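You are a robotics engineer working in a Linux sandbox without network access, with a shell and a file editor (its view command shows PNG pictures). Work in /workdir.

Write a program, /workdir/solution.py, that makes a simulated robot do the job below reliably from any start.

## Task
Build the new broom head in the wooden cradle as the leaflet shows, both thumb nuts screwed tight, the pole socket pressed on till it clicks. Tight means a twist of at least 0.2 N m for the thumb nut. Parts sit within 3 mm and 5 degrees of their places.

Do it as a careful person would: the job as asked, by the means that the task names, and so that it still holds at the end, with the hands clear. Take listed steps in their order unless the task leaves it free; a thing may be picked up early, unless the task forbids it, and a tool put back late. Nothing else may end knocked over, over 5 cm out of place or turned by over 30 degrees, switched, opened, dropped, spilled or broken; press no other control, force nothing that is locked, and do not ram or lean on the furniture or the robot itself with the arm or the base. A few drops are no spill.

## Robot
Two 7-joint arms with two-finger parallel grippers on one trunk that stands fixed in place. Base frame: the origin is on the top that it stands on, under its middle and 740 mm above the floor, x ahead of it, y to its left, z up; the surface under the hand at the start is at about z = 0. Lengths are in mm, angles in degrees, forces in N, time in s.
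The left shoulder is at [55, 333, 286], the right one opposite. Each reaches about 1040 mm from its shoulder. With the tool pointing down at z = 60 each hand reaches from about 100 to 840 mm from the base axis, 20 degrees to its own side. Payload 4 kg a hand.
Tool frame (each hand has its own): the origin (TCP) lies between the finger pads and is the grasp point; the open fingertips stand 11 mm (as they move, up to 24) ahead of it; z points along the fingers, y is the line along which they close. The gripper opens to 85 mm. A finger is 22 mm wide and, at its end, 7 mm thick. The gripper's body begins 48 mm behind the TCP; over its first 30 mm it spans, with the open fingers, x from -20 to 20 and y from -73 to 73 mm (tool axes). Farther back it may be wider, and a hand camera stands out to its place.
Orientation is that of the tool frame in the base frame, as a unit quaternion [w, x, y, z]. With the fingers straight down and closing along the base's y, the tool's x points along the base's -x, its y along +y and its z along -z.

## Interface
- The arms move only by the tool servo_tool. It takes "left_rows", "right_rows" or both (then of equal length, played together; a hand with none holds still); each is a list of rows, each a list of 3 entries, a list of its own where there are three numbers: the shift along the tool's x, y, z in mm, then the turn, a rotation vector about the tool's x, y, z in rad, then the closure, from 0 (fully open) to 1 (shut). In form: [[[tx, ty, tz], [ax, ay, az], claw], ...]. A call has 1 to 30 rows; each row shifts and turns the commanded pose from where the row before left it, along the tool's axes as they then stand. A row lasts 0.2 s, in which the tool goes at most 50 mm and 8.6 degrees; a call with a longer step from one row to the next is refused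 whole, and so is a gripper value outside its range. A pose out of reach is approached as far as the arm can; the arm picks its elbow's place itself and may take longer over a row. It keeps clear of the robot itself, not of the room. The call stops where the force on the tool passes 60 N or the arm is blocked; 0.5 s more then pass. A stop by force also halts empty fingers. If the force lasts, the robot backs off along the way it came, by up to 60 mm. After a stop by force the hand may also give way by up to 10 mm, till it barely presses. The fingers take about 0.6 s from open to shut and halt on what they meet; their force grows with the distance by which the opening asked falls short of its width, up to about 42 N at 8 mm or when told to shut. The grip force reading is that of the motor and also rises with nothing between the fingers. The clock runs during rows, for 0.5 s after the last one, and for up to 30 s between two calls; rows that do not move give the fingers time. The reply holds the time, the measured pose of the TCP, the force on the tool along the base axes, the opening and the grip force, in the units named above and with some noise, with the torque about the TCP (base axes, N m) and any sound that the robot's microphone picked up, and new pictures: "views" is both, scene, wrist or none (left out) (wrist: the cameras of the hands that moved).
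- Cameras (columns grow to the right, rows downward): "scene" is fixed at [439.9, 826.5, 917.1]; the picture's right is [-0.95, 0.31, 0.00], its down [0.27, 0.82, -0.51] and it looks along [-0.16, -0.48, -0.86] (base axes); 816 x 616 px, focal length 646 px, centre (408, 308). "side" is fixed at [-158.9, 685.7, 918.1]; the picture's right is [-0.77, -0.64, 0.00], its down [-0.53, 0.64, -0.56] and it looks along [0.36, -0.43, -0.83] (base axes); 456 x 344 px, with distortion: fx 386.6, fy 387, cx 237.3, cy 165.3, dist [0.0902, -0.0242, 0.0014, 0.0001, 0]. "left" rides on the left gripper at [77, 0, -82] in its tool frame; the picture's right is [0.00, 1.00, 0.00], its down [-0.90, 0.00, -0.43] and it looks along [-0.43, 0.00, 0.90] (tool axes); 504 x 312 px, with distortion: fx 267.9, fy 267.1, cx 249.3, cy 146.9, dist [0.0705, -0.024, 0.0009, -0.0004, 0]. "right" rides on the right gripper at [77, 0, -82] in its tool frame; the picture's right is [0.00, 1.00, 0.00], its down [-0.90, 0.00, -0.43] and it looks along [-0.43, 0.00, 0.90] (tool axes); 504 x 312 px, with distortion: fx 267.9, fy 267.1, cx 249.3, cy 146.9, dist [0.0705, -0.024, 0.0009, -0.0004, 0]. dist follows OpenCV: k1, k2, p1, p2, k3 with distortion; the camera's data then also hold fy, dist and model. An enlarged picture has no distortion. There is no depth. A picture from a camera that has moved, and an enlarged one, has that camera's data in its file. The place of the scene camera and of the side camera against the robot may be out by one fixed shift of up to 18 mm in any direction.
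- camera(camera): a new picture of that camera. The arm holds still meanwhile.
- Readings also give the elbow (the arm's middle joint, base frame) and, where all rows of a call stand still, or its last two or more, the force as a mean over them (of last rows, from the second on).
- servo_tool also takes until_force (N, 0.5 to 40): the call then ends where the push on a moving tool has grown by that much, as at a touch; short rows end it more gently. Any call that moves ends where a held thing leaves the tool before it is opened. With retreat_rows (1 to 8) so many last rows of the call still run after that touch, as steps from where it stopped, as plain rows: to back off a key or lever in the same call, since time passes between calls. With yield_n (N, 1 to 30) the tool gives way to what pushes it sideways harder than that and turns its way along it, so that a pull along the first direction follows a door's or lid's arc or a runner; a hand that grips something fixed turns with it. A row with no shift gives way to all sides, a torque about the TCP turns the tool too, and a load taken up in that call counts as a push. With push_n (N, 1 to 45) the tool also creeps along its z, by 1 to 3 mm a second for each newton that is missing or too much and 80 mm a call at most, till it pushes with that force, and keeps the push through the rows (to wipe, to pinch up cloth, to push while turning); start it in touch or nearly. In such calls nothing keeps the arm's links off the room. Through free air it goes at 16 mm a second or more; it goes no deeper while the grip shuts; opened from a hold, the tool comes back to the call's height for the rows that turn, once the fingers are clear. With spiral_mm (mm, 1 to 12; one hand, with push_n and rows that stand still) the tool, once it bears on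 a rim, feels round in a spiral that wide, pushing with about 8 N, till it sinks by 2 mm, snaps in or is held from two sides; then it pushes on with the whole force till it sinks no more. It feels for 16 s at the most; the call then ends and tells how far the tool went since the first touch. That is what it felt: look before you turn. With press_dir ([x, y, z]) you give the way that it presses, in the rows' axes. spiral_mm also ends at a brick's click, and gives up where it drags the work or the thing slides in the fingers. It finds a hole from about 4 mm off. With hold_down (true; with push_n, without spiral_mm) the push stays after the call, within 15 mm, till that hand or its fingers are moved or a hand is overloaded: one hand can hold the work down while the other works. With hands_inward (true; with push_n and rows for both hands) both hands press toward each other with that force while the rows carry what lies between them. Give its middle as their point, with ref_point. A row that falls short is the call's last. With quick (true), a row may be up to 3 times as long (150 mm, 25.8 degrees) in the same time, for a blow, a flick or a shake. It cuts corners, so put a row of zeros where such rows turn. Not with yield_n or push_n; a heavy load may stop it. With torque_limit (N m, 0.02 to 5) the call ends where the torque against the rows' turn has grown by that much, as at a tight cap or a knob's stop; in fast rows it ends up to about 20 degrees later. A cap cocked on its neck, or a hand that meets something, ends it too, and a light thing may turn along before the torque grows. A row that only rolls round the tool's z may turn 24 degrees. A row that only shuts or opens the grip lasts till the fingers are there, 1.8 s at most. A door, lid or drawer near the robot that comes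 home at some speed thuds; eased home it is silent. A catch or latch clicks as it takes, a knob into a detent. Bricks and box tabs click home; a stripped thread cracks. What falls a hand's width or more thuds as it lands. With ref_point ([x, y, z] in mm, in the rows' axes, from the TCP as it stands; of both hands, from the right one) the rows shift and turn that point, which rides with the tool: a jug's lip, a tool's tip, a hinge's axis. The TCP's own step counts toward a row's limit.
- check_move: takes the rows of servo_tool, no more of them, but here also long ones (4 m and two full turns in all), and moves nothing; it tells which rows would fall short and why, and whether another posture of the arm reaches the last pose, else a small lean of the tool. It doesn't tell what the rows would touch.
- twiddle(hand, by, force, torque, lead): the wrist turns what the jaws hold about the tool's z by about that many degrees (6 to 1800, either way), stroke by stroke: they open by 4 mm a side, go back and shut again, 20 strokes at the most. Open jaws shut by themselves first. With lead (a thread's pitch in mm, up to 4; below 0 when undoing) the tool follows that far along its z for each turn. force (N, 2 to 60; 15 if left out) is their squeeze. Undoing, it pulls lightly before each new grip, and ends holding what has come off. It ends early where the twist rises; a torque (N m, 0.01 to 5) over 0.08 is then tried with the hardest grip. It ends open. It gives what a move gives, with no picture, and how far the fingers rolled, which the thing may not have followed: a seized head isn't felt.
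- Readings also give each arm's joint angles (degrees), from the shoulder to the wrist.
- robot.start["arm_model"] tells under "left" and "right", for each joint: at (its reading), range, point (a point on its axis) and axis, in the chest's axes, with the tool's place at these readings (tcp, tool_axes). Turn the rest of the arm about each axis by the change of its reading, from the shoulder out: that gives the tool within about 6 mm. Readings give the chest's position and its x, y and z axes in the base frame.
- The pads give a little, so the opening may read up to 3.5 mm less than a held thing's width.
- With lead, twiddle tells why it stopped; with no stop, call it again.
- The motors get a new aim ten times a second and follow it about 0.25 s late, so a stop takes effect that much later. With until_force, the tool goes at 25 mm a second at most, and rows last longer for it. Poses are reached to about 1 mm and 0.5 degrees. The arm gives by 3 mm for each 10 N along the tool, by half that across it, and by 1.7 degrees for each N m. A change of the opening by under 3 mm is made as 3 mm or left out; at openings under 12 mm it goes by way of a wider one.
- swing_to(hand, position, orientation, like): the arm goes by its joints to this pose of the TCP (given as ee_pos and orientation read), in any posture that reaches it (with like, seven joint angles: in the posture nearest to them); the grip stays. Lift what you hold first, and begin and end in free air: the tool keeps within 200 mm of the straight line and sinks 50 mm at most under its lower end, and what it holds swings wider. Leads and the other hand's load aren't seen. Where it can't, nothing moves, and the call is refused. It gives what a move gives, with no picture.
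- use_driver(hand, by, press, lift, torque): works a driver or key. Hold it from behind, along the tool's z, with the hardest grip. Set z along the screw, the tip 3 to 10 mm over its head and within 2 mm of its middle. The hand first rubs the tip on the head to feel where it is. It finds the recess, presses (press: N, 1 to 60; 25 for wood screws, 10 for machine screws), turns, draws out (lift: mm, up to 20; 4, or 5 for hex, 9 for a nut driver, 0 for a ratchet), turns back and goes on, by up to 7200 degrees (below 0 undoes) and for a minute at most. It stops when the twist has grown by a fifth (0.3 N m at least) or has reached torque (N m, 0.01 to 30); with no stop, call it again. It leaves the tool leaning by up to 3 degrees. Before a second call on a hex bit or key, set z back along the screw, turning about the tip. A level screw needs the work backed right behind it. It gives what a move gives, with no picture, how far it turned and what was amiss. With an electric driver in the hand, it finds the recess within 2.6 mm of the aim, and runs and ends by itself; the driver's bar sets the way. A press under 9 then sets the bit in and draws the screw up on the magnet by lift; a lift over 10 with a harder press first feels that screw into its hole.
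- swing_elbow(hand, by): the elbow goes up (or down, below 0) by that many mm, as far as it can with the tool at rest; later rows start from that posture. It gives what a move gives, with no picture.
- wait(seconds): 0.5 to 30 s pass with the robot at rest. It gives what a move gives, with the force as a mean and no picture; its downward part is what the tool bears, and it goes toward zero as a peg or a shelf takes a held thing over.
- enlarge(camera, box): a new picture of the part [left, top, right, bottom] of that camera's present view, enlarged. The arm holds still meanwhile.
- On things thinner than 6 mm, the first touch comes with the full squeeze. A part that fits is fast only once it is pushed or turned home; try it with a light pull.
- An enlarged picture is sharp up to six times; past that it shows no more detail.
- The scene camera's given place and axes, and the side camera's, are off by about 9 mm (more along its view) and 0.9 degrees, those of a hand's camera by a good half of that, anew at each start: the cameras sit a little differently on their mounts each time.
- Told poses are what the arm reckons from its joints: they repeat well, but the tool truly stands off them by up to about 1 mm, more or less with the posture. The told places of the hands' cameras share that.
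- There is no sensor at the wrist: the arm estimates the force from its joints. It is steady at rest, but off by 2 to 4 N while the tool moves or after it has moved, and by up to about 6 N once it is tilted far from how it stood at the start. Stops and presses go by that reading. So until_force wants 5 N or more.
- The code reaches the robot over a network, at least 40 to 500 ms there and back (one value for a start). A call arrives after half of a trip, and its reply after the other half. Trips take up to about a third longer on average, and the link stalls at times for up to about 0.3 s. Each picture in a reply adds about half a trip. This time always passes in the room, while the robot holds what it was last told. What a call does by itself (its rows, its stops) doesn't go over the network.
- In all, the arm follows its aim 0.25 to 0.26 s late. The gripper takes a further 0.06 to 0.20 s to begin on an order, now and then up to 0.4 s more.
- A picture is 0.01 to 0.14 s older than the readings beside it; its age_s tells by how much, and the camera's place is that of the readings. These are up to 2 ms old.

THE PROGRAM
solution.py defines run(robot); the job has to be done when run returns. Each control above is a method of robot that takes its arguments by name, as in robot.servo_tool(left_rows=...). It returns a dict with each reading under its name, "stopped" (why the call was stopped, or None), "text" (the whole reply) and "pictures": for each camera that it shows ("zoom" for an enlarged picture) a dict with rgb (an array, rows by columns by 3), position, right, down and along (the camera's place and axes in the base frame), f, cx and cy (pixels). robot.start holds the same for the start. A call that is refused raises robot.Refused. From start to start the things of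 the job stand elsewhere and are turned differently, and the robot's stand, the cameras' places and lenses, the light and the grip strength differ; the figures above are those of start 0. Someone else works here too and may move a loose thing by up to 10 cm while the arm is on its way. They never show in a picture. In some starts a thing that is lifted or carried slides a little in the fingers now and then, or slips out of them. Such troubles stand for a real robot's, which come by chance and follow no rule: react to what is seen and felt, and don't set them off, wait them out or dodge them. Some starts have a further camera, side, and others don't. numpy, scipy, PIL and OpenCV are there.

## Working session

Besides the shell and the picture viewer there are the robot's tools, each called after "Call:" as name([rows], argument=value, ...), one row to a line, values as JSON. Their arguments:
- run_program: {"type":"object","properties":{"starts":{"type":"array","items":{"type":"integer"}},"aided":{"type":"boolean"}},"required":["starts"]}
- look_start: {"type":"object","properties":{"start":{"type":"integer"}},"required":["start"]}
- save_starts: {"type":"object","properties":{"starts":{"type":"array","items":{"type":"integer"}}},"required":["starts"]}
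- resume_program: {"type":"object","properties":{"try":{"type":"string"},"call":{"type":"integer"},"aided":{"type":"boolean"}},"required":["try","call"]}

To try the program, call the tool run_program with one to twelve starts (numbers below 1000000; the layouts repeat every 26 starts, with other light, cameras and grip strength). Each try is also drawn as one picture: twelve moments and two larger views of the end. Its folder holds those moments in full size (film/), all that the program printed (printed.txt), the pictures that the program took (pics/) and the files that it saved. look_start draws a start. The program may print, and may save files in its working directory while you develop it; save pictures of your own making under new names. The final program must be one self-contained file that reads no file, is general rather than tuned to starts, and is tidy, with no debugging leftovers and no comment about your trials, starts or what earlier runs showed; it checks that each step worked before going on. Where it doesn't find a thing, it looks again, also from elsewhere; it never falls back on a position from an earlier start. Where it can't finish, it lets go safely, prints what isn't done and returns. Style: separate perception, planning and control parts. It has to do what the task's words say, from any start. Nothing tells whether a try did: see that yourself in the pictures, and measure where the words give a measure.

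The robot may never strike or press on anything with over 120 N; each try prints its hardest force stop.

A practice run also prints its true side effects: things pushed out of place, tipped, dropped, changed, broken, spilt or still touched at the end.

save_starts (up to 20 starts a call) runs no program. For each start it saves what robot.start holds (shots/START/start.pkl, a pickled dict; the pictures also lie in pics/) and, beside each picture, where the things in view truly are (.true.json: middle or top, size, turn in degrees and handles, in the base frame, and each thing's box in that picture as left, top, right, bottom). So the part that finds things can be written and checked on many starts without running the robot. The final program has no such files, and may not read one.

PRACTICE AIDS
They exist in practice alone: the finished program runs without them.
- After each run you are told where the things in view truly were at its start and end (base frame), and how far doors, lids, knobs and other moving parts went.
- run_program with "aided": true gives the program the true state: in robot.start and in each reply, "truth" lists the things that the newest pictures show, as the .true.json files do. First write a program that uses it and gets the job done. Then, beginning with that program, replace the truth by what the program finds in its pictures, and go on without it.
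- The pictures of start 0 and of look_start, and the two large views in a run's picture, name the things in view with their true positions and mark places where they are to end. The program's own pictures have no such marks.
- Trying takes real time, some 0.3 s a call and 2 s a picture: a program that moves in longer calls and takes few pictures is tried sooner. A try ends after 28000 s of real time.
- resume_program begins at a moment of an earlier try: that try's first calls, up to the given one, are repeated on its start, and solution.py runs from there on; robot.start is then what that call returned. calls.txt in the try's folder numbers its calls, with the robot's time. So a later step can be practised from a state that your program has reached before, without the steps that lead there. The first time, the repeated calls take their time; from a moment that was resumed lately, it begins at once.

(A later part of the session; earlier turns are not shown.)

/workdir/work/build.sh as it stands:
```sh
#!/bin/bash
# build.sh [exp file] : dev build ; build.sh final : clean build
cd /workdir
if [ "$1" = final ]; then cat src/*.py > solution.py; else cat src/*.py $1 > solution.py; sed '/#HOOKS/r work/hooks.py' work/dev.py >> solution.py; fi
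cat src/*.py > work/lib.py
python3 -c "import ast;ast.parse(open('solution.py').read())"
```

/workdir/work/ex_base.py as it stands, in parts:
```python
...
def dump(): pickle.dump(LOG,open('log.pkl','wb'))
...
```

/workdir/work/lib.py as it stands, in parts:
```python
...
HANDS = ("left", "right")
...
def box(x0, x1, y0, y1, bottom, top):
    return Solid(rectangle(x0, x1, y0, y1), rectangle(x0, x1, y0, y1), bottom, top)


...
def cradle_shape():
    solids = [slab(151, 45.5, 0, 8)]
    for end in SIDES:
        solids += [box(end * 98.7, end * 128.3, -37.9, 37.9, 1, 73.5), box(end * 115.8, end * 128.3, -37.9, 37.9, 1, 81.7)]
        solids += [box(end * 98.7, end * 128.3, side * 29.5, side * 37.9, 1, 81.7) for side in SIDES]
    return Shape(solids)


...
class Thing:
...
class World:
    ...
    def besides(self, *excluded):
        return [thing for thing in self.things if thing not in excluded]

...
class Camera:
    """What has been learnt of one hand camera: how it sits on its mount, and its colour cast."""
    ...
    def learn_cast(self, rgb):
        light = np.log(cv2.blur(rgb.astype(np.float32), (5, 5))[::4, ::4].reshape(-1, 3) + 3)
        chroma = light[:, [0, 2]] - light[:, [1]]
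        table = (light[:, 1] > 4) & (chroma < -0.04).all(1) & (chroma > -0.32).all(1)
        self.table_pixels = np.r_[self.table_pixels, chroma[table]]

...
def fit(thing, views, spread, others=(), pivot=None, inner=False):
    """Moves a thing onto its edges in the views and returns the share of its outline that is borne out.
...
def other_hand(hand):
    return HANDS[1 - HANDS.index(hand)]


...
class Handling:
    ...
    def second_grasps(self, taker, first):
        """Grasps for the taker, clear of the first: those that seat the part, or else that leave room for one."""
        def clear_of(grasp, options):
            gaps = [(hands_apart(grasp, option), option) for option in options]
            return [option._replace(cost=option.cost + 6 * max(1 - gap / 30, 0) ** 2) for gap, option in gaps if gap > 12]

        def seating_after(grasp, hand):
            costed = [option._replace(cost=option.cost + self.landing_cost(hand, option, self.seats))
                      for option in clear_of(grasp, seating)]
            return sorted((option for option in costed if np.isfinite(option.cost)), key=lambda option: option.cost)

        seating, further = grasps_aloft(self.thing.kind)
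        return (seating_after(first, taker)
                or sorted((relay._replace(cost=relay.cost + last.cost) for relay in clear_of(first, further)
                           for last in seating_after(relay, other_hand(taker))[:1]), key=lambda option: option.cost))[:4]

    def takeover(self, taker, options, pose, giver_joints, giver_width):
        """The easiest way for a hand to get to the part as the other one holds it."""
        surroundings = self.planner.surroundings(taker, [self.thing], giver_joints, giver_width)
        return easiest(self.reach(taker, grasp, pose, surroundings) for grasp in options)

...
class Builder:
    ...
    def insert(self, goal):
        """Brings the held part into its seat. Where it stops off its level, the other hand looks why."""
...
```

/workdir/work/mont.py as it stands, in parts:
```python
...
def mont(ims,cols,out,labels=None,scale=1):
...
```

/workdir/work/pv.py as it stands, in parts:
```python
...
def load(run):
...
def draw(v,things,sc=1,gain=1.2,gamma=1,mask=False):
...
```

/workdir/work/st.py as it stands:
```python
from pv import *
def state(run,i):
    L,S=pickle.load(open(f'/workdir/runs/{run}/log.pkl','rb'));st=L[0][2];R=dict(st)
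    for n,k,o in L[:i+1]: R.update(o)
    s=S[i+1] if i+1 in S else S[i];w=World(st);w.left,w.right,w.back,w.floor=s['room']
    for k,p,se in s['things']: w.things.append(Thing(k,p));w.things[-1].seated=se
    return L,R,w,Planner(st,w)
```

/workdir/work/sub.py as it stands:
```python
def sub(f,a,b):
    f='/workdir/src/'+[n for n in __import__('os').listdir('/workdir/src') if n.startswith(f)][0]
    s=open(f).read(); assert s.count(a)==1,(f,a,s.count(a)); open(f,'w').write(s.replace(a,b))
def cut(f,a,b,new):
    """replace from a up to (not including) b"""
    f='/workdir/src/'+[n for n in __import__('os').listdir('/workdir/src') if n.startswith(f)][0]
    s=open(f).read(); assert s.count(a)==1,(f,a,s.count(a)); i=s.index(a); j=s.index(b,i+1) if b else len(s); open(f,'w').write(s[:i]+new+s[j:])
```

Call:
run_program(starts=[12], aided=true)

```text
start 12: the program crashed; ended at 591 s after 281 calls; force stops 0; side effects: none; picture: runs/023_start12/film.png
truly, at the start (base frame, mm): slotted frame middle [449.0, -102.0, 25.0], turned 95.0 degrees; bristle block middle [182.0, 191.0, 50.0], turned -122.0 degrees; bristle block middle [230.0, 161.0, 50.0], turned -122.0 degrees; bristle block middle [129.0, 106.0, 50.0], turned -122.0 degrees; bristle block middle [177.0, 76.0, 50.0], turned -122.0 degrees; squeegee strip middle [438.0, 156.0, 50.0], turned -106.0 degrees; head cover middle [410.0, -429.0, 23.0], turned 115.0 degrees; thumb nut middle [218.0, -104.0, 8.0], turned 104.0 degrees; thumb nut middle [487.0, -262.0, 8.0], turned -43.0 degrees; pole socket middle [360.0, -261.0, 15.0], turned -142.0 degrees; leaflet middle [627.0, -22.0, 133.0], turned -91.0 degrees; strip holder middle [437.0, 157.0, 15.0], turned -106.0 degrees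; refill carton middle [660.0, -480.0, 60.0], turned -96.0 degrees
truly, at the end (base frame, mm): slotted frame middle [300.0, -41.0, 99.0], turned 90.0 degrees; bristle block middle [316.0, 5.0, 64.0], turned -90.0 degrees; bristle block middle [283.0, -87.0, 64.0], turned 90.0 degrees; bristle block middle [284.0, 5.0, 64.0], turned -90.0 degrees; bristle block middle [316.0, -87.0, 64.0], turned -90.0 degrees; squeegee strip middle [300.0, -41.0, 64.0], turned -90.0 degrees; head cover middle [299.0, -41.0, 109.0], turned -90.0 degrees; thumb nut middle [279.0, 360.0, 14.0], turned 0.0 degrees; thumb nut middle [487.0, -262.0, 8.0], turned -43.0 degrees; pole socket middle [360.0, -261.0, 15.0], turned -142.0 degrees; bristle holder middle [179.0, 134.0, 18.0], turned -122.0 degrees; strip holder middle [437.0, 157.0, 15.0], turned -106.0 degrees
Stopped because 'NoneType' object has no attribute 'pose'. Not done: nut, nut, socket.
Traceback (most recent call last):
  File "solution.py", line 2512, in run
    try: _run(Rec(robot))
         ~~~~^^^^^^^^^^^^
  File "solution.py", line 2328, in run
    builder.stand_back()
    ~~~~~~~~~~~~~~~~~~^^
  File "solution.py", line 2315, in stand_back
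    step()
    ~~~~^^
  File "solution.py", line 2471, in _lg2
    _lg(s)
    ~~~^^^
  File "solution.py", line 2376, in g
    try: r = f(self, *a, **k)
             ~^^^^^^^^^^^^^^^
  File "solution.py", line 2102, in let_go
    if self.arm.held_width:
       ^^^^^^^^
  File "solution.py", line 1948, in arm
    return self.rig.arms[self.hand]
           ~~~~~~~~~~~~~^^^^^^^^^^^
KeyError: None
```

```bash
cd /workdir; python3 work/nn.py 023_start12 | cut -c1-2500 | tail -12
```

```text
AttributeError: 'NoneType' object has no attribute 'pose'

 ts[16]
 ts[41]
 in.79e0.8 in.80e0.7 pick[51]l0 td-0.1 ex.88e0.8 True h 0.0 r193
 in.83e1.1 in.81e0.8 pick[75]l0 li.73e0.7 td2.8 ~ td2.1 ex.88e0.4 True h 0.0 r299
 in.84e0.3 in.85e0.4 pick[105]l0 li.70e0.7 td0.4 ex.78e1.2 True h 0.0 r356
 in.81e0.5 in.83e0.5 pick[132]l0 li.78e0.8 td0.7 ex.74e1.6 True h 0.0 r429
 in.81e0.8 in.80e0.5 pick[164]r0 li.82e0.6 td0.8 ex.75e0.6 True h 0.0 r501
 in.70e0.5 in.72e0.6 pick[192]r15 li.74e0.6 td12.7 ~ td0.7 ex.87e0.6 True h 0.0 r577
 in.75e0.5 in.77e0.4 pick[221]r0 li.00e1.1 td3.6 ~ td2.5 ex.74e1.0 True h 0.0 r741
 {[238] FLIP 90 15.052344947770132} in.70e0.9 in.72e1.2 pick[255]l45 {[256]    REFUSED swing_to {'position': array([280. , 340.5,  83.8]), 'like': array([  83.8,   54.2,   60. ,  135.3,   -9.9,   36.6, -108.5])} it found no way there; nothing moved} td-0.5 {[280] make_sure [277.9 357.2  13.1] -> 0.79 [278.9 360.   13.8] TRUE-EST [0.1 0.  0.2] tilt 90/90} {[280] find_fallen nut True} {[280] FLIP 180 inf} {[280] EXC Traceback (most recent call last):}
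```

```bash
cd /workdir; cat > work/exp0.py <<'E'
MAX_TROUBLES = 6
SKIP_NUTS = 1
RESUME = ('023_start12', 280)
DROP = dict(socket=[0.4])
E
work/build.sh work/exp0.py; python3 - <<'E'
import pickle
L,S=pickle.load(open('/workdir/runs/023_start12/log.pkl','rb')); print(len(L),max(S)); s=S[281]; print([(k,se,e['fallen']) for (k,p,se),e in zip(s['things'],s['extra'])], s['hand'])
S[281]['hand']='left'; pickle.dump((L,S),open('/workdir/runs/023_start12/log.pkl','wb'))
E
```

```text
281 281
[('cradle', False, False), ('leaflet', False, False), ('carton', False, False), ('strip holder', False, False), ('block holder', False, False), ('socket', False, False), ('nut', False, False), ('frame', True, False), ('strip', True, False), ('block', True, False), ('block', True, False), ('block', True, False), ('block', True, False), ('cover', True, False), ('nut', False, True)] None
```

Call:
resume_program(try="023_start12", call=280, aided=true)

```text
start 12: the program ran to its end; ended at 936 s after 197 calls; force stops 0; side effects: none; picture: runs/024_start12/film.png
truly, at the start (base frame, mm): slotted frame middle [449.0, -102.0, 25.0], turned 95.0 degrees; bristle block middle [182.0, 191.0, 50.0], turned -122.0 degrees; bristle block middle [230.0, 161.0, 50.0], turned -122.0 degrees; bristle block middle [129.0, 106.0, 50.0], turned -122.0 degrees; bristle block middle [177.0, 76.0, 50.0], turned -122.0 degrees; squeegee strip middle [438.0, 156.0, 50.0], turned -106.0 degrees; head cover middle [410.0, -429.0, 23.0], turned 115.0 degrees; thumb nut middle [218.0, -104.0, 8.0], turned 104.0 degrees; thumb nut middle [487.0, -262.0, 8.0], turned -43.0 degrees; pole socket middle [360.0, -261.0, 15.0], turned -142.0 degrees; leaflet middle [627.0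, -22.0, 133.0], turned -91.0 degrees; strip holder middle [437.0, 157.0, 15.0], turned -106.0 degrees; refill carton middle [660.0, -480.0, 60.0], turned -96.0 degrees
truly, at the end (base frame, mm): slotted frame middle [300.0, -41.0, 99.0], turned 90.0 degrees; bristle block middle [316.0, 5.0, 64.0], turned -90.0 degrees; bristle block middle [283.0, -87.0, 64.0], turned 90.0 degrees; bristle block middle [283.0, 5.0, 64.0], turned -90.0 degrees; bristle block middle [316.0, -87.0, 64.0], turned -90.0 degrees; squeegee strip middle [300.0, -41.0, 64.0], turned -90.0 degrees; head cover middle [300.0, -42.0, 109.0], turned -90.0 degrees; thumb nut middle [300.0, 61.0, 126.0], turned -136.0 degrees; thumb nut middle [299.0, -143.0, 126.0], turned 19.0 degrees; pole socket middle [300.0, -42.0, 145.0], turned 146.0 degrees
The broom head is built.
```

```bash
cd /workdir; python3 work/nn.py 024_start12 | cut -c1-2500 | tail -12
```

```text
== 024_start12
 {[280] plan seat right 11.3 w26.8 1s} in.82e0.4 in.77e0.4 pick[294]r0 li.79E[0.7,2.2,0.6] td0.5 ex.77e0.5 True h 1.2 r87
 {[308] plan seat right 10.7 w26.8 1s} in.71e0.8 in.72e0.8 pick[321]r45 {[321]    REFUSED swing_to {'position': array([515.4, 201.5, 308.7]), 'like': array([ 48.9,  30.7,   1.1,  76. ,  -5.2,  36.9, -50.3])} it found no way there; nothing moved} li.68e1.3 td0.8 ex.77e0.5 True h 0.9 r171
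 te.87e0.8 {[345] plan table right 1.7 w30 1s} in.66e0.7 in.76e0.3 pick[357]r15 {[359]    726s/216 servo r [338.2, -308.2, 170.1] w 85.0 j7 6.0 F[0.9, -1.8, -1.6] M[0.32, -0.04, -0.16]   heard: thud} {[360] DROPPED at [ 338.2 -308.2  170. ]} [360]bring TROUBLE the part slipped out of the fingers letgo ex.74e1.2 {[383] make_sure [ 324.3 -309.5   30.8] -> 0.89 [ 324.5 -309.2   30.5] TRUE-EST [ 0.5  0.2 -0.5] tilt 180/180} {[383] find_fallen socket True} {[383] plan table right 12.5 w28.4 3s} in.79e0.7 in.72e0.5 pick[396]r45 {[396]    REFUSED swing_to {'position': array([ 276.6, -356.6,   82.2]), 'like': array([-18.7,  42.2,  10. , 115. , -19.2,  66.9,  -1.6])} it found no way there; nothing moved} td0.7 {[419] make_sure [ 281.7 -359.3   14.7] -> 0.89 [ 281.2 -358.7   15.1] TRUE-EST [ 0.8  0.7 -0.1] tilt 93/93} {[419] find_fallen socket True} False h inf r377
 {[419] plan seat left 11.4 w30 0s} in.61e0.8 in.61e0.5 pick[434]l45 {[434]    REFUSED swing_to {'position': array([ 288.8, -396.3,  192.9]), 'like': array([ 60.4,  44.8,  -7.1,  84.4, -74.9,  16.3,  10.5])} it found no way there; nothing moved} li.79e1.3 td-3.9 ex.81e0.6 True h 4.0 r469
 td-0.4 {[456]    908s/495 servo l [301.4, -41.7, 198.8] w 0.0 j7 2.9 F[-5.3, 5.6, 25.2] M[0.48, -0.25, 0.02] {'push_n': 25}  heard: snap} ex.83e0.8 None h 0.2
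 ex.70e0.6 letgo
```

```bash
cd /workdir; awk 'length>120{print FILENAME":"FNR": "length}' src/*.py; python3 -m pyflakes work/lib.py 2>&1 | head; python3 - <<'E'
import ast,re
s=open('/workdir/work/lib.py').read(); t=ast.parse(s)
names=[n.name for n in ast.walk(t) if isinstance(n,(ast.FunctionDef,ast.ClassDef))]+[x.id for n in t.body if isinstance(n,ast.Assign) for x in ast.walk(n.targets[0]) if isinstance(x,ast.Name)]
print([n for n in set(names) if len(re.findall(r'\b'+n+r'\b',s))<2])
E
```

```text
src/10_parts.py:21: 123
src/35_grasps.py:253: 122
src/35_grasps.py:263: 121
python3.13: No module named pyflakes
['run']
```

```bash
cd /workdir; cat > /tmp/e.py <<'E'
import sys; sys.path.insert(0,'/workdir/work')
from sub import *
sub('10','''        solids += [box(end * 98.7, end * 128.3, -37.9, 37.9, 1, 73.5), box(end * 115.8, end * 128.3, -37.9, 37.9, 1, 81.7)]
''','''        solids += [box(end * 98.7, end * 128.3, -37.9, 37.9, 1, 73.5),
                   box(end * 115.8, end * 128.3, -37.9, 37.9, 1, 81.7)]
''')
sub('35','''            return [option._replace(cost=option.cost + 6 * max(1 - gap / 30, 0) ** 2) for gap, option in gaps if gap > 12]
''','''            return [option._replace(cost=option.cost + 6 * max(1 - gap / 30, 0) ** 2)
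                    for gap, option in gaps if gap > 12]
''')
cut('35','''        return (seating_after(first, taker)''','''    def takeover''','''        relays = (relay._replace(cost=relay.cost + last.cost) for relay in clear_of(first, further)
                  for last in seating_after(relay, other_hand(taker))[:1])
        return (seating_after(first, taker) or sorted(relays, key=lambda option: option.cost))[:4]

''')
E
python3 /tmp/e.py; cat > work/exp0.py <<'E'
MAX_TROUBLES = 8
SKIP_NUTS = 1
E
work/build.sh work/exp0.py; cp -r src work/src_v3
```

```text
(no output)
```

Call:
run_program(starts=[39,66,93,120], aided=true)

```text
start 39: the program ran to its end; ended at 941 s after 509 calls; force stops 0; side effects: none; picture: runs/025_start39/film.png
truly, at the start (base frame, mm): slotted frame middle [438.0, -44.0, 25.0], turned -82.0 degrees; bristle block middle [121.0, 177.0, 50.0], turned -52.0 degrees; bristle block middle [164.0, 212.0, 50.0], turned -52.0 degrees; bristle block middle [183.0, 98.0, 50.0], turned -52.0 degrees; bristle block middle [227.0, 133.0, 50.0], turned -52.0 degrees; squeegee strip middle [379.0, 215.0, 50.0], turned -101.0 degrees; head cover middle [216.0, -466.0, 23.0], turned -170.0 degrees; thumb nut middle [210.0, -278.0, 8.0], turned 25.0 degrees; thumb nut middle [401.0, -349.0, 8.0], turned -93.0 degrees; pole socket middle [289.0, -377.0, 15.0], turned 163.0 degrees; leaflet middle [612.0, -41.0, 133.0], turned -86.0 degrees; strip holder middle [378.0, 215.0, 15.0], turned -101.0 degrees
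truly, at the end (base frame, mm): slotted frame middle [301.0, -91.0, 99.0], turned -90.0 degrees; bristle block middle [284.0, -45.0, 64.0], turned -90.0 degrees; bristle block middle [317.0, -44.0, 64.0], turned -90.0 degrees; bristle block middle [317.0, -136.0, 64.0], turned -89.0 degrees; bristle block middle [285.0, -137.0, 64.0], turned -90.0 degrees; squeegee strip middle [301.0, -90.0, 64.0], turned 90.0 degrees; head cover middle [302.0, -90.0, 109.0], turned -90.0 degrees; thumb nut middle [300.0, 11.0, 126.0], turned -16.0 degrees; thumb nut middle [301.0, -193.0, 126.0], turned -36.0 degrees; pole socket middle [302.0, -90.0, 145.0], turned 21.0 degrees
The broom head is built.

start 66: the program ran to its end; ended at 744 s after 393 calls; force stops 0; side effects: none; picture: runs/025_start66/film.png
truly, at the start (base frame, mm): slotted frame middle [395.0, -83.0, 25.0], turned -88.0 degrees; bristle block middle [154.0, 181.0, 50.0], turned -92.0 degrees; bristle block middle [210.0, 179.0, 50.0], turned -92.0 degrees; bristle block middle [150.0, 81.0, 50.0], turned -92.0 degrees; bristle block middle [206.0, 79.0, 50.0], turned -92.0 degrees; squeegee strip middle [350.0, 177.0, 50.0], turned -72.0 degrees; head cover middle [230.0, -453.0, 23.0], turned 17.0 degrees; thumb nut middle [212.0, -218.0, 8.0], turned -6.0 degrees; thumb nut middle [424.0, -325.0, 8.0], turned 159.0 degrees; pole socket middle [384.0, -243.0, 15.0], turned 176.0 degrees; leaflet middle [613.0, -16.0, 133.0], turned -90.0 degrees; strip holder middle [349.0, 176.0, 15.0], turned -72.0 degrees; refill carton middle [660.0, -530.0, 60.0], turned -96.0 degrees
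truly, at the end (base frame, mm): slotted frame middle [301.0, -91.0, 99.0], turned -90.0 degrees; bristle block middle [285.0, -45.0, 64.0], turned -90.0 degrees; bristle block middle [317.0, -46.0, 64.0], turned -89.0 degrees; bristle block middle [285.0, -137.0, 64.0], turned -90.0 degrees; bristle block middle [317.0, -137.0, 64.0], turned -90.0 degrees; squeegee strip middle [301.0, -91.0, 64.0], turned -90.0 degrees; head cover middle [302.0, -91.0, 109.0], turned 90.0 degrees; thumb nut middle [301.0, 11.0, 126.0], turned 56.0 degrees; thumb nut middle [301.0, -193.0, 126.0], turned -171.0 degrees; pole socket middle [302.0, -91.0, 145.0], turned 20.0 degrees
The broom head is built.

start 93: the program crashed; ended at 487 s after 216 calls; force stops 0; side effects: none; picture: runs/025_start93/film.png
truly, at the start (base frame, mm): slotted frame middle [421.0, -97.0, 25.0], turned -101.0 degrees; bristle block middle [164.0, 259.0, 50.0], turned -75.0 degrees; bristle block middle [218.0, 274.0, 50.0], turned -75.0 degrees; bristle block middle [190.0, 163.0, 50.0], turned -75.0 degrees; bristle block middle [244.0, 177.0, 50.0], turned -75.0 degrees; squeegee strip middle [348.0, 222.0, 50.0], turned -101.0 degrees; head cover middle [192.0, -349.0, 23.0], turned -75.0 degrees; thumb nut middle [183.0, -164.0, 8.0], turned 165.0 degrees; thumb nut middle [475.0, -322.0, 8.0], turned -167.0 degrees; pole socket middle [381.0, -404.0, 15.0], turned -50.0 degrees; leaflet middle [602.0, -76.0, 133.0], turned -88.0 degrees; strip holder middle [347.0, 223.0, 15.0], turned -101.0 degrees
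truly, at the end (base frame, mm): slotted frame middle [300.0, -89.0, 99.0], turned -90.0 degrees; bristle block middle [164.0, 259.0, 50.0], turned -75.0 degrees; bristle block middle [218.0, 274.0, 50.0], turned -75.0 degrees; bristle block middle [190.0, 163.0, 50.0], turned -75.0 degrees; bristle block middle [244.0, 177.0, 50.0], turned -75.0 degrees; squeegee strip middle [345.0, 222.0, 50.0], turned -101.0 degrees; head cover middle [192.0, -349.0, 23.0], turned -75.0 degrees; thumb nut middle [183.0, -164.0, 8.0], turned 165.0 degrees; thumb nut middle [475.0, -322.0, 8.0], turned -167.0 degrees; pole socket middle [381.0, -404.0, 15.0], turned -50.0 degrees; strip holder middle [347.0, 223.0, 15.0], turned -101.0 degrees; bristle holder middle [204.0, 218.0, 18.0], turned -75.0 degrees
too many troubles

start 120: the program ran to its end; ended at 82 s after 34 calls; force stops 0; side effects: none; picture: runs/025_start120/film.png
truly, at the start (base frame, mm): slotted frame middle [313.0, 194.0, 25.0], turned -92.0 degrees; bristle block middle [55.0, 571.0, 50.0], turned -55.0 degrees; bristle block middle [101.0, 604.0, 50.0], turned -55.0 degrees; bristle block middle [113.0, 490.0, 50.0], turned -55.0 degrees; bristle block middle [159.0, 522.0, 50.0], turned -55.0 degrees; squeegee strip middle [310.0, 463.0, 50.0], turned -101.0 degrees; head cover middle [145.0, -17.0, 23.0], turned 119.0 degrees; thumb nut middle [281.0, -173.0, 8.0], turned -24.0 degrees; thumb nut middle [68.0, 241.0, 8.0], turned 2.0 degrees; pole socket middle [113.0, -186.0, 15.0], turned -114.0 degrees; leaflet middle [518.0, 196.0, 133.0], turned -88.0 degrees; bristle holder middle [107.0, 547.0, 18.0], turned -55.0 degrees; refill carton middle [560.0, -230.0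, 60.0], turned -96.0 degrees
truly, at the end (base frame, mm): slotted frame middle [313.0, 194.0, 25.0], turned -92.0 degrees; bristle block middle [55.0, 571.0, 50.0], turned -55.0 degrees; bristle block middle [101.0, 604.0, 50.0], turned -55.0 degrees; bristle block middle [113.0, 490.0, 50.0], turned -55.0 degrees; bristle block middle [159.0, 522.0, 50.0], turned -55.0 degrees; squeegee strip middle [310.0, 463.0, 50.0], turned -101.0 degrees; head cover middle [145.0, -17.0, 23.0], turned 119.0 degrees; thumb nut middle [281.0, -173.0, 8.0], turned -24.0 degrees; thumb nut middle [68.0, 241.0, 8.0], turned 2.0 degrees; pole socket middle [113.0, -186.0, 15.0], turned -114.0 degrees
  return _methods._mean(a, axis=axis, dtype=dtype,
  ret = um.true_divide(
Stopped because the cradle and the leaflet were not both found. Not done: frame, strip, block, block, block, block, cover, nut, nut, socket.
```

```bash
cd /workdir; python3 work/nn.py 025_start39 025_start66 025_start93 025_start120 | cut -c1-2200 | grep -v "^File\|^~\|^\^"
```

```text
== 025_start39
 ts[15]
 ts[41]
 in.80e0.6 in.78e0.6 pick[51]l0 td0.3 ex.86e0.3 True h 0.0 r199
 in.78e1.3 in.81e1.2 pick[76]l0 li.73e0.5 td0.4 ex.76e0.5 True h 0.0 r265
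 in.78e0.7 in.82e0.4 pick[104]l0 li.72e0.5 td0.4 ex.74e0.5 True h 0.0 r323
 in.82e0.4 in.83e0.5 pick[132]l15 li.77e0.5 td11.8 ~ td0.3 ex.75e1.0 True h 0.0 r431
 in.81e0.8 in.80e0.2 pick[166]r0 li.73e1.1 td12.3 ~ td0.2 ex.71E[1.3,-2.0,0.5] True h 0.0 r511
 in.80e1.3 in.80e1.2 pick[196]r15 li.77e0.9 td0.5 ex.72e1.3 True h 0.0 r570
 in.80e0.3 in.79e0.6 pick[224]r15 li.00e0.9 td-0. ex.70e1.1 True h 0.0 r634
 in.84e1.0 in.77e0.8 pick[252]r0 li.86e0.5 td0.8 ex.75e1.1 True h 1.3 r699
 in.82e0.3 in.76e0.1 pick[281]l0 {[282]    518s/736 swing l [211.0, -201.3, 233.1] w 0.0 j7 -1.5 F[0.5, 0.8, 3.6] M[-0.09, 0.07, 0.06]  stopped (left hand): the held thing left the tool; the commanded pose is now the measured one heard: thud} [282]bring TROUBLE the part slipped out of the fingers letgo ex.75e0.1 {[304] make_sure [321.4  42.6 125.4] -> 0.75 [344.8  -1.   82.7] TRUE-EST [ -43.8 -191.    43.3] tilt 0/48} {[304] find_fallen nut True} {[304] plan seat left 2.6 w26.8 1s} in.42E[-43.2,-188.3,43.3] in.43E[-49.1,-185.8,43.3] [314]pick TROUBLE the fingers did not close on the nut letgo ex.74e0.0 {[340] make_sure [ 318.4 -176.6  139.8] -> None} {[351] make_sure [ 551.  -114.2   98.9] -> None} {[363] make_sure [541.3   2.5  99.6] -> None} {[399] make_sure [ 284.7 -548.5   15.7] -> 0.75 [ 285.7 -549.9   13.9] TRUE-EST [-0.7 -1.1  0.1] tilt 90/90} {[399] find_fallen nut True} {[399] plan seat right 12.5 w26.8 1s} in.77e0.5 in.75e0.4 pick[412]r60 li.87e0.8 td1.3 ex.77e1.0 True h 1.2 r1162
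 te.85e1.4 {[434] plan table right 0.9 w30 1s} in.71e0.5 in.68e0.6 pick[446]r15 td0.3 False h inf r1213
 in.70E[-1.8,-2.0,0.1] in.72e0.8 pick[468]l32 li.82e1.1 td0.4 ex.69e0.4 True h 0.5 r1295
 td-0.5 {[492]    915s/1336 servo l [302.2, -90.1, 198.7] w 0.0 j7 -0.4 F[-5.6, 7.9, 45.8] M[0.61, 0.3, 0.08] {'push_n': 45}  heard: snap} ex.78e0.3 None h 0.3
 ex.76e0.1 letgo
== 025_start66
 ts[16]
 ts[42]
 in.78e0.9 in.78e1.0 pick[52]l0 td0. ex.83e0.5 True h 0.0 r207
 in.78e1.6 in.85e1.5 pick[76]l0 li.75e0.5 td0.7 ex.71e0.4 True h 0.0 r271
 in.79e0.2 in.85e0.5 pick[104]l0 li.72e0.5 td0.6 ex.77e0.6 True h 0.0 r335
 in.81e0.3 in.80e0.2 pick[132]l15 li.76e0.7 td0.7 ex.73e0.5 True h 0.0 r399
 in.77e0.6 in.83e0.5 pick[163]r0 li.77e0.5 td12. ~ td0.1 ex.73e0.3 True h 0.0 r519
 in.82e0.6 in.81e0.8 pick[193]r0 li.83e0.7 td0.2 ex.76e1.4 True h 0.0 r580
 in.81e0.3 in.80e0.3 pick[220]r15 li.00e0.5 td0.2 ex.71e0.3 True h 0.0 r648
 in.84e0.2 in.79e0.4 pick[248]r0 li.83e0.5 td0.2 ex.77e0.8 True h 1.1 r718
 in.81e0.6 in!.06E[-84.6,-9.6,-0.0] in!.05E[-84.6,-9.6,-0.0] [273]bring TROUBLE the nut is not where it was letgo ex.72e0.2 ts[285] in.82e0.1 in.76e0.2 pick[297]l15 li.81e1.0 td0.1 ex.77e0.3 True h 0.8 r834
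 te.87e0.8 {[320] plan table right 2.8 w30 1s} in.75e0.9 in.80e1.0 pick[332]r12 td0. False h inf r909
 in.62e1.3 in.66e1.0 pick[353]l45 li.80e0.6 td-4.4 ex.67E[-2.0,-2.0,0.7] True h 5.7 r991
 td1.2 {[375]    715s/1021 servo l [303.8, -89.4, 199.1] w 0.0 j7 -1.4 F[-1.2, 6.7, 25.2] M[0.55, 0.37, 0.2] {'push_n': 25}  heard: snap} ex.77e0.3 None h 0.1
 ex.79e0.5 letgo
== 025_start93
 ts[15]missing ['strip'] le0.21 ca0.17 cr0.39 fr0.36 co0.28 bl0.35 bl0.31 bl0.23 bl0.18 bl0.00 so0.30 nu0.36 nu0.32
 ts[29]
 ts[55]
 in.77e0.7 in.76e0.5 pick[65]l0 td4.1 ~ td-0.8 ex.86e0.2 True h 0.0 r282
 in.79e0.9 in.82e0.6 [90]pick TROUBLE the part slipped out of the fingers letgo ex.86e0.7 {[117] make_sure [649.8 167.4 204.8] -> None} {[125] make_sure [690.7 164.  156.5] -> None} {[132] make_sure [594.8 169.8 262.6] -> 0.57 [762.1 200.8   3.6] TRUE-EST [-417.1   21.2   46.4] tilt 3/88} {[132] find_fallen strip True} {[132] plan seat None inf wNone 0s} [132]bring TROUBLE no strip was found that a hand can take letgo ex.82e0.3 ts[144] {[144] plan seat None inf wNone 0s} letgo ex.84e0.4 ts[156] {[156] plan seat None inf wNone 0s} letgo ex.86e0.3 ts[168] {[168] plan seat None inf wNone 0s} letgo ex.86e0.1 ts[180] {[180] plan seat None inf wNone 0s} letgo ex.86e0.2 ts[192] {[192] plan seat None inf wNone 0s} letgo ex.86e0.2 ts[204] {[204] plan seat None inf wNone 0s} letgo ex.85e0.2 ts[216] {[216] plan seat None inf wNone 0s}
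== 025_start120
try: _build(s)
self.scout.survey()
raise Trouble("the cradle and the leaflet were not both found")
<run_path>.Trouble: the cradle and the leaflet were not both found

 ts[15]missing ['leaflet', 'carton', 'cradle', 'frame', 'cover', 'strip', 'block', 'socket', 'nut']
 ts[32]missing ['leaflet', 'carton', 'cradle', 'frame', 'cover', 'strip', 'block', 'socket', 'nut']
 {[32] EXC Traceback (most recent call last):} letgo
```

View /workdir/runs/025_start120/film.png

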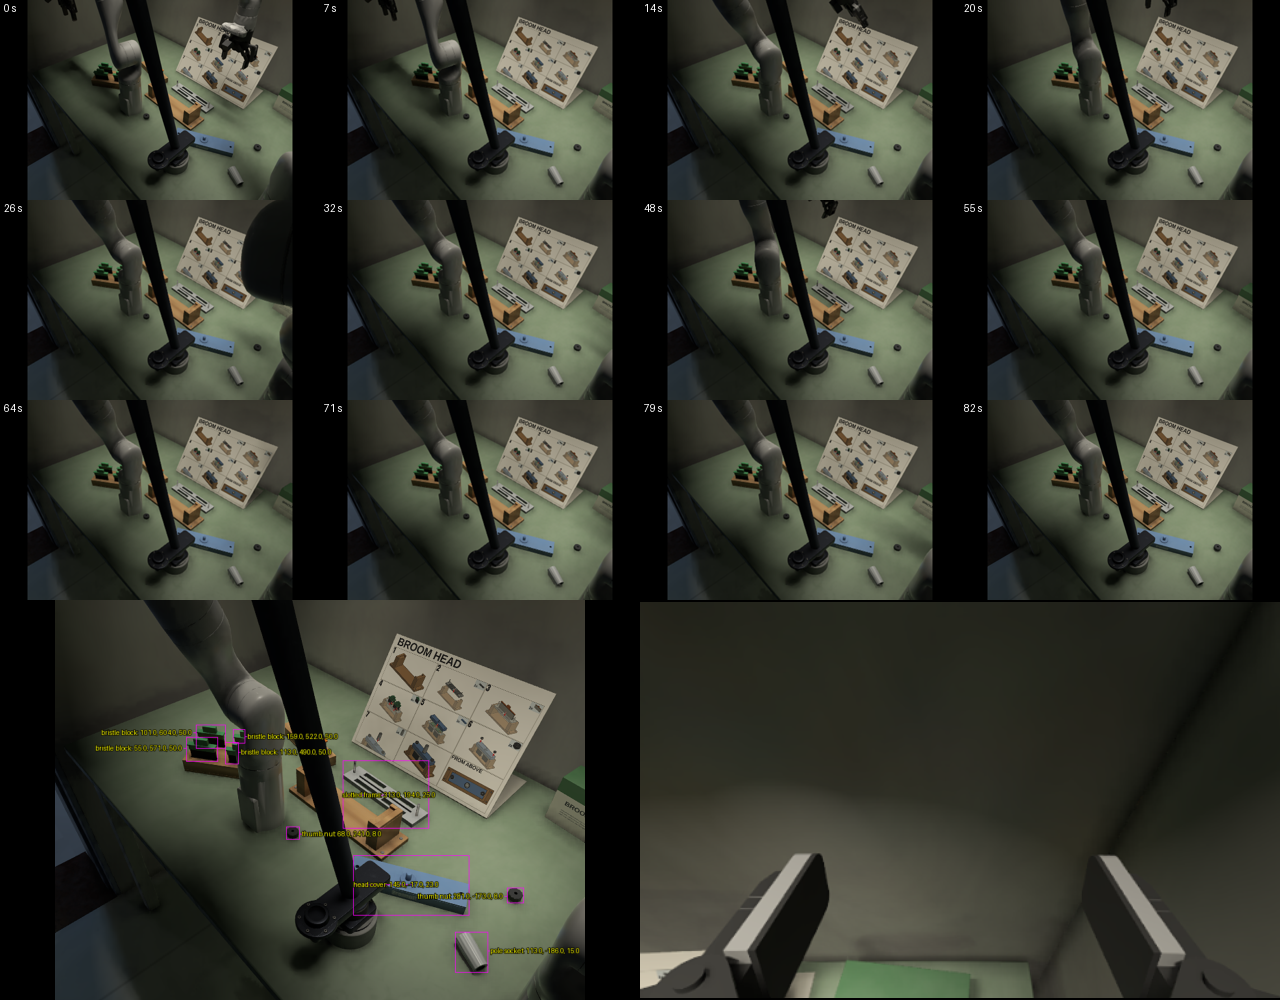

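Call:
save_starts(starts=[1040,1041,1042,1043,1044,1045,1046,1047,1048,1049,1050,1051,1052,1053,1054,1055,1056,1057,1058,1059])

```text
shots/1040: start.pkl, pics/000_scene.true.json, pics/000_right.true.json, pics/000_left.true.json, pics/000_side.true.json
shots/1041: start.pkl, pics/000_scene.true.json, pics/000_right.true.json, pics/000_left.true.json, pics/000_side.true.json
shots/1042: start.pkl, pics/000_scene.true.json, pics/000_right.true.json, pics/000_left.true.json, pics/000_side.true.json
shots/1043: start.pkl, pics/000_scene.true.json, pics/000_right.true.json, pics/000_left.true.json, pics/000_side.true.json
shots/1044: start.pkl, pics/000_scene.true.json, pics/000_right.true.json, pics/000_left.true.json, pics/000_side.true.json
shots/1045: start.pkl, pics/000_scene.true.json, pics/000_right.true.json, pics/000_left.true.json, pics/000_side.true.json
shots/1046: start.pkl, pics/000_scene.true.json, pics/000_right.true.json, pics/000_left.true.json, pics/000_side.true.json
shots/1047: start.pkl, pics/000_scene.true.json, pics/000_right.true.json, pics/000_left.true.json, pics/000_side.true.json
shots/1048: start.pkl, pics/000_scene.true.json, pics/000_right.true.json, pics/000_left.true.json, pics/000_side.true.json
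shots/1049: start.pkl, pics/000_scene.true.json, pics/000_right.true.json, pics/000_left.true.json, pics/000_side.true.json
shots/1050: start.pkl, pics/000_scene.true.json, pics/000_right.true.json, pics/000_left.true.json, pics/000_side.true.json
shots/1051: start.pkl, pics/000_scene.true.json, pics/000_right.true.json, pics/000_left.true.json, pics/000_side.true.json
shots/1052: start.pkl, pics/000_scene.true.json, pics/000_right.true.json, pics/000_left.true.json, pics/000_side.true.json
shots/1053: start.pkl, pics/000_scene.true.json, pics/000_right.true.json, pics/000_left.true.json, pics/000_side.true.json
shots/1054: start.pkl, pics/000_scene.true.json, pics/000_right.true.json, pics/000_left.true.json, pics/000_side.true.json
shots/1055: start.pkl, pics/000_scene.true.json, pics/000_right.true.json, pics/000_left.true.json, pics/000_side.true.json
shots/1056: start.pkl, pics/000_scene.true.json, pics/000_right.true.json, pics/000_left.true.json, pics/000_side.true.json
shots/1057: start.pkl, pics/000_scene.true.json, pics/000_right.true.json, pics/000_left.true.json, pics/000_side.true.json
shots/1058: start.pkl, pics/000_scene.true.json, pics/000_right.true.json, pics/000_left.true.json, pics/000_side.true.json
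shots/1059: start.pkl, pics/000_scene.true.json, pics/000_right.true.json, pics/000_left.true.json, pics/000_side.true.json
```

```bash
cd /workdir; ls shots | tr '\n' ' '; python3 - <<'E'
import sys; sys.path.insert(0,'/workdir/work')
from st import *
ims=[]
for run in ('025_start120','025_start93','025_start39'):
    L,S=pickle.load(open(f'/workdir/runs/{run}/log.pkl','rb'))
    P=[p['rgb'][...,::-1] for n,k,o in L[1:16] for c,p in o.get('pictures',{}).items()]
    ims+=[P[0],P[1],P[3]]
mont(ims,3,'/workdir/work/m.png',None,.9)
E
```

```text
0 1 10 1040 1041 1042 1043 1044 1045 1046 1047 1048 1049 1050 1051 1052 1053 1054 1055 1056 1057 1058 1059 11 12 13 14 15 16 17 18 19 2 3 4 5 6 7 8 9 
```

View /workdir/work/m.png

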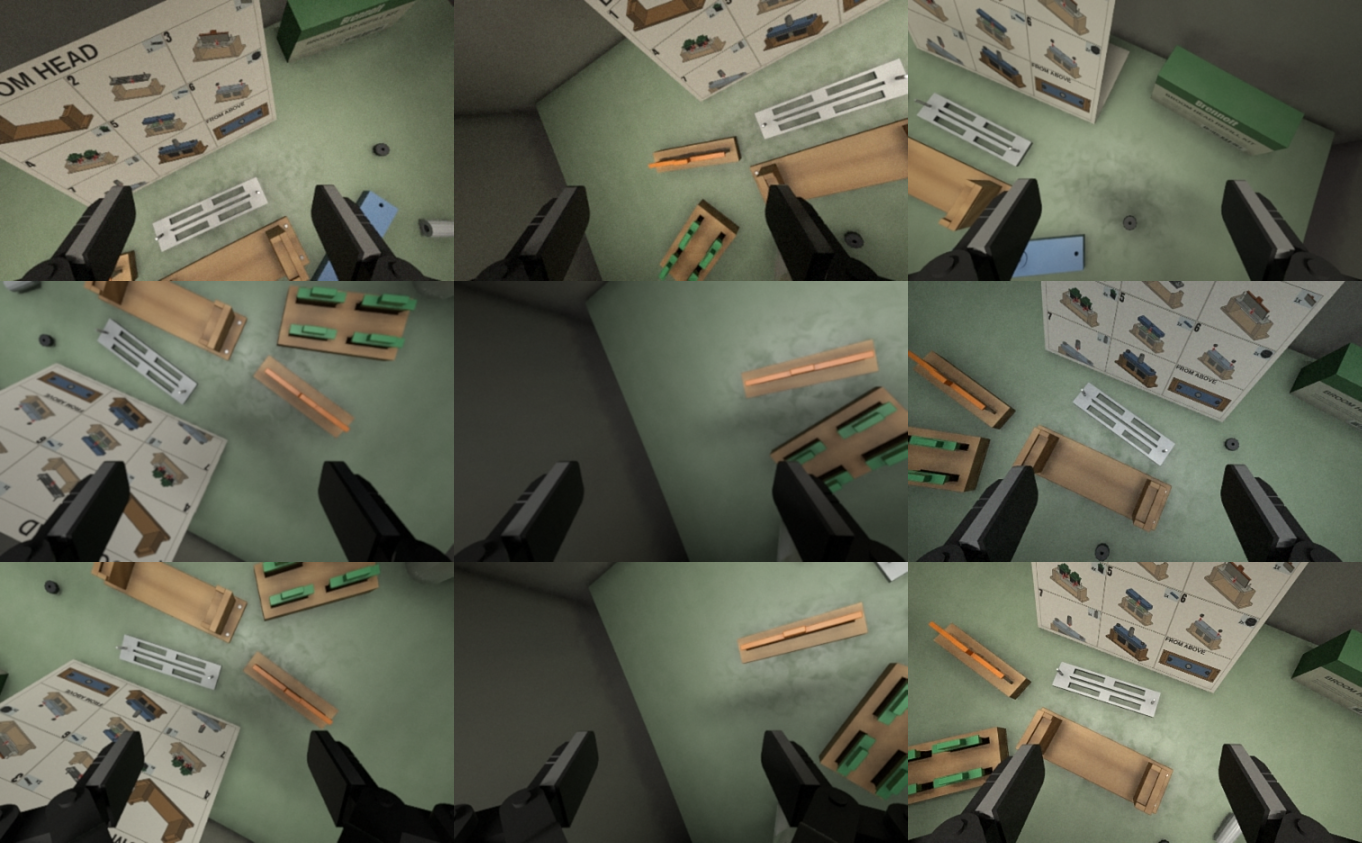

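```bash
cd /workdir; cat > /tmp/r.py <<'E'
import sys; sys.path.insert(0,'/workdir/work')
from st import *
L,S=pickle.load(open('/workdir/runs/025_start120/log.pkl','rb')); st=L[0][2]
for h in HANDS:
    c=Camera(); c.learn_cast(st['pictures'][h]['rgb']); print(h,st[h+'_ee_pos'],len(c.table_pixels))
print('start  z_left z_right  n_left n_right  cast left / right  green level')
for d in sorted(glob.glob('/workdir/shots/*'),key=lambda s:int(s.split('/')[-1])):
    st=pickle.load(open(d+'/start.pkl','rb')); row=[]
    for h in HANDS:
        c=Camera(); rgb=st['pictures'][h]['rgb']; c.learn_cast(rgb)
        row.append((round(st[h+'_ee_pos'][2]),len(c.table_pixels),(np.median(c.table_pixels,0)*100).round().tolist() if len(c.table_pixels) else None,int(np.percentile(rgb[...,1],80))))
    print(d.split('/')[-1],*row)
E
python3 /tmp/r.py
```

```text
left [64.1, 801.2, 285.7] 3539
right [372.3, 58.6, 250.9] 4379
start  z_left z_right  n_left n_right  cast left / right  green level
0 (334, 6325, [-11.0, -19.0], 137) (333, 5378, [-10.0, -19.0], 130)
1 (314, 2757, [-12.0, -21.0], 142) (362, 4561, [-9.0, -23.0], 147)
2 (327, 6578, [-17.0, -14.0], 122) (281, 5692, [-14.0, -14.0], 146)
3 (299, 3365, [-9.0, -26.0], 123) (278, 4758, [-9.0, -24.0], 128)
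4 (359, 6160, [-15.0, -15.0], 126) (308, 5387, [-13.0, -12.0], 156)
5 (315, 7336, [-17.0, -14.0], 132) (291, 4135, [-11.0, -15.0], 127)
6 (376, 5000, [-15.0, -11.0], 144) (296, 4792, [-15.0, -10.0], 125)
7 (309, 3403, [-10.0, -15.0], 173) (342, 4406, [-9.0, -16.0], 155)
8 (292, 6387, [-14.0, -16.0], 151) (344, 5527, [-16.0, -14.0], 133)
9 (350, 4261, [-7.0, -20.0], 127) (344, 4306, [-7.0, -21.0], 134)
10 (377, 5180, [-15.0, -15.0], 154) (368, 4990, [-18.0, -12.0], 160)
11 (377, 4340, [-10.0, -17.0], 153) (341, 4401, [-11.0, -14.0], 184)
12 (294, 3640, [-13.0, -16.0], 186) (314, 4504, [-9.0, -20.0], 146)
13 (363, 4206, [-13.0, -11.0], 148) (353, 5361, [-15.0, -9.0], 158)
14 (381, 4807, [-15.0, -14.0], 138) (313, 1564, [-4.0, -24.0], 144)
15 (329, 4940, [-15.0, -15.0], 160) (362, 4855, [-10.0, -20.0], 128)
16 (302, 5297, [-15.0, -18.0], 120) (272, 4883, [-13.0, -19.0], 137)
17 (330, 6002, [-20.0, -14.0], 136) (284, 5661, [-14.0, -18.0], 131)
18 (345, 4311, [-10.0, -18.0], 137) (347, 4705, [-12.0, -13.0], 145)
19 (358, 4494, [-15.0, -15.0], 134) (363, 3724, [-11.0, -17.0], 170)
1040 (336, 6221, [-10.0, -16.0], 135) (277, 6382, [-15.0, -15.0], 112)
1041 (299, 3195, [-12.0, -19.0], 173) (321, 3897, [-9.0, -18.0], 148)
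1042 (372, 3533, [-5.0, -24.0], 131) (287, 2776, [-6.0, -22.0], 152)
1043 (362, 3457, [-16.0, -8.0], 141) (362, 4329, [-18.0, -9.0], 151)
1044 (347, 6256, [-15.0, -11.0], 159) (315, 4789, [-10.0, -11.0], 165)
1045 (336, 3635, [-19.0, -8.0], 118) (345, 3919, [-15.0, -8.0], 157)
1046 (320, 2716, [-10.0, -18.0], 170) (335, 5280, [-11.0, -17.0], 163)
1047 (292, 4623, [-13.0, -14.0], 147) (343, 4897, [-13.0, -14.0], 158)
1048 (286, 5710, [-9.0, -24.0], 134) (381, 5178, [-12.0, -20.0], 143)
1049 (380, 5142, [-12.0, -18.0], 124) (251, 6196, [-16.0, -20.0], 134)
1050 (362, 5165, [-16.0, -13.0], 152) (367, 4733, [-11.0, -15.0], 125)
1051 (349, 4453, [-15.0, -11.0], 131) (354, 4259, [-12.0, -13.0], 138)
1052 (376, 4169, [-10.0, -21.0], 120) (323, 5913, [-13.0, -14.0], 156)
1053 (315, 3367, [-10.0, -17.0], 136) (363, 5115, [-11.0, -22.0], 136)
1054 (381, 4045, [-23.0, -9.0], 185) (312, 5010, [-8.0, -16.0], 164)
1055 (356, 4175, [-8.0, -21.0], 150) (274, 4756, [-11.0, -16.0], 149)
1056 (336, 6259, [-18.0, -12.0], 157) (251, 5119, [-15.0, -13.0], 174)
1057 (362, 4771, [-10.0, -19.0], 155) (322, 4896, [-9.0, -19.0], 158)
1058 (326, 4108, [-9.0, -19.0], 133) (320, 4469, [-13.0, -13.0], 167)
1059 (363, 5212, [-15.0, -16.0], 143) (282, 4002, [-8.0, -21.0], 143)
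```

```bash
cd /workdir; cat > /tmp/r.py <<'E'
import sys; sys.path.insert(0,'/workdir/work')
from st import *
ims=[]
for run,a,b,kind in (('025_start93',126,132,'strip'),('025_start39',296,304,'nut')):
    L,views,_=load(run); vs=[v for v in views if a<=v.i<=b]
    zs=[v for j,v in enumerate(vs) if v.zoom or j+1==len(vs) or not vs[j+1].zoom]
    L2,R,w,pl=state(run,b); t=[t for t in w.things if t.kind==kind and not t.seated][-1]; print(t.middle,len(zs),[fit(Thing(kind,t.pose),[v],np.zeros(6),w.besides(t),inner=True) for v in zs])
    ims+=([draw(v,[t],1,gamma=.7) for v in zs]+[np.zeros((312,504,3),np.uint8)]*3)[:3]
L,views,_=load('025_start93'); ims+=[draw(v,[],1,gamma=.7) for v in views if 100<=v.i<=110 and not v.zoom][:3]
mont(ims,3,'/workdir/work/m.png',None,.9)
E
python3 /tmp/r.py; sed -n 84,92p runs/025_start93/calls.txt | tr '\n' ';'; python3 - <<'E'
import pickle
L,S=pickle.load(open('/workdir/runs/025_start93/log.pkl','rb'))
for i in range(85,93):
    n,k,o=L[i]
    if 'clock' in o: print(i,o['left_ee_pos'],o['left_gripper_width'],o['left_ft_force'],o['stopped'])
E
```

```text
[762.06 200.81   3.63] 2 [0.5728017748588887, 0.0]
[344.84  -0.98  82.74] 3 [0.7389387567387922, 0.0, 0.0]
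84 229.9 s camera;85 232.1 s servo_tool;86 233.3 s servo_tool;87 235.4 s servo_tool;88 236.7 s servo_tool;89 238.3 s servo_tool;90 239.4 s servo_tool;91 240.9 s servo_tool;92 242.3 s servo_tool;85 [348.2, 222.2, 148.0] 24.4 [0.4, -1.4, 0.3] None
86 [348.8, 222.0, 132.8] 24.4 [-0.2, -0.4, -0.3] None
87 [348.5, 221.7, 102.7] 24.4 [-0.1, 0.0, 0.0] None
88 [348.6, 221.7, 103.0] 9.2 [-0.2, 0.2, -0.1] None
89 [349.2, 222.1, 138.3] 9.2 [0.0, 0.1, -1.7] None
90 [348.7, 222.1, 152.8] 0.0 [-0.7, -0.8, -0.9] None
91 [349.0, 222.0, 152.9] 15.8 [-0.6, -0.9, -0.9] None
92 [348.5, 222.0, 187.4] 15.8 [-0.1, -0.3, -1.9] None
```

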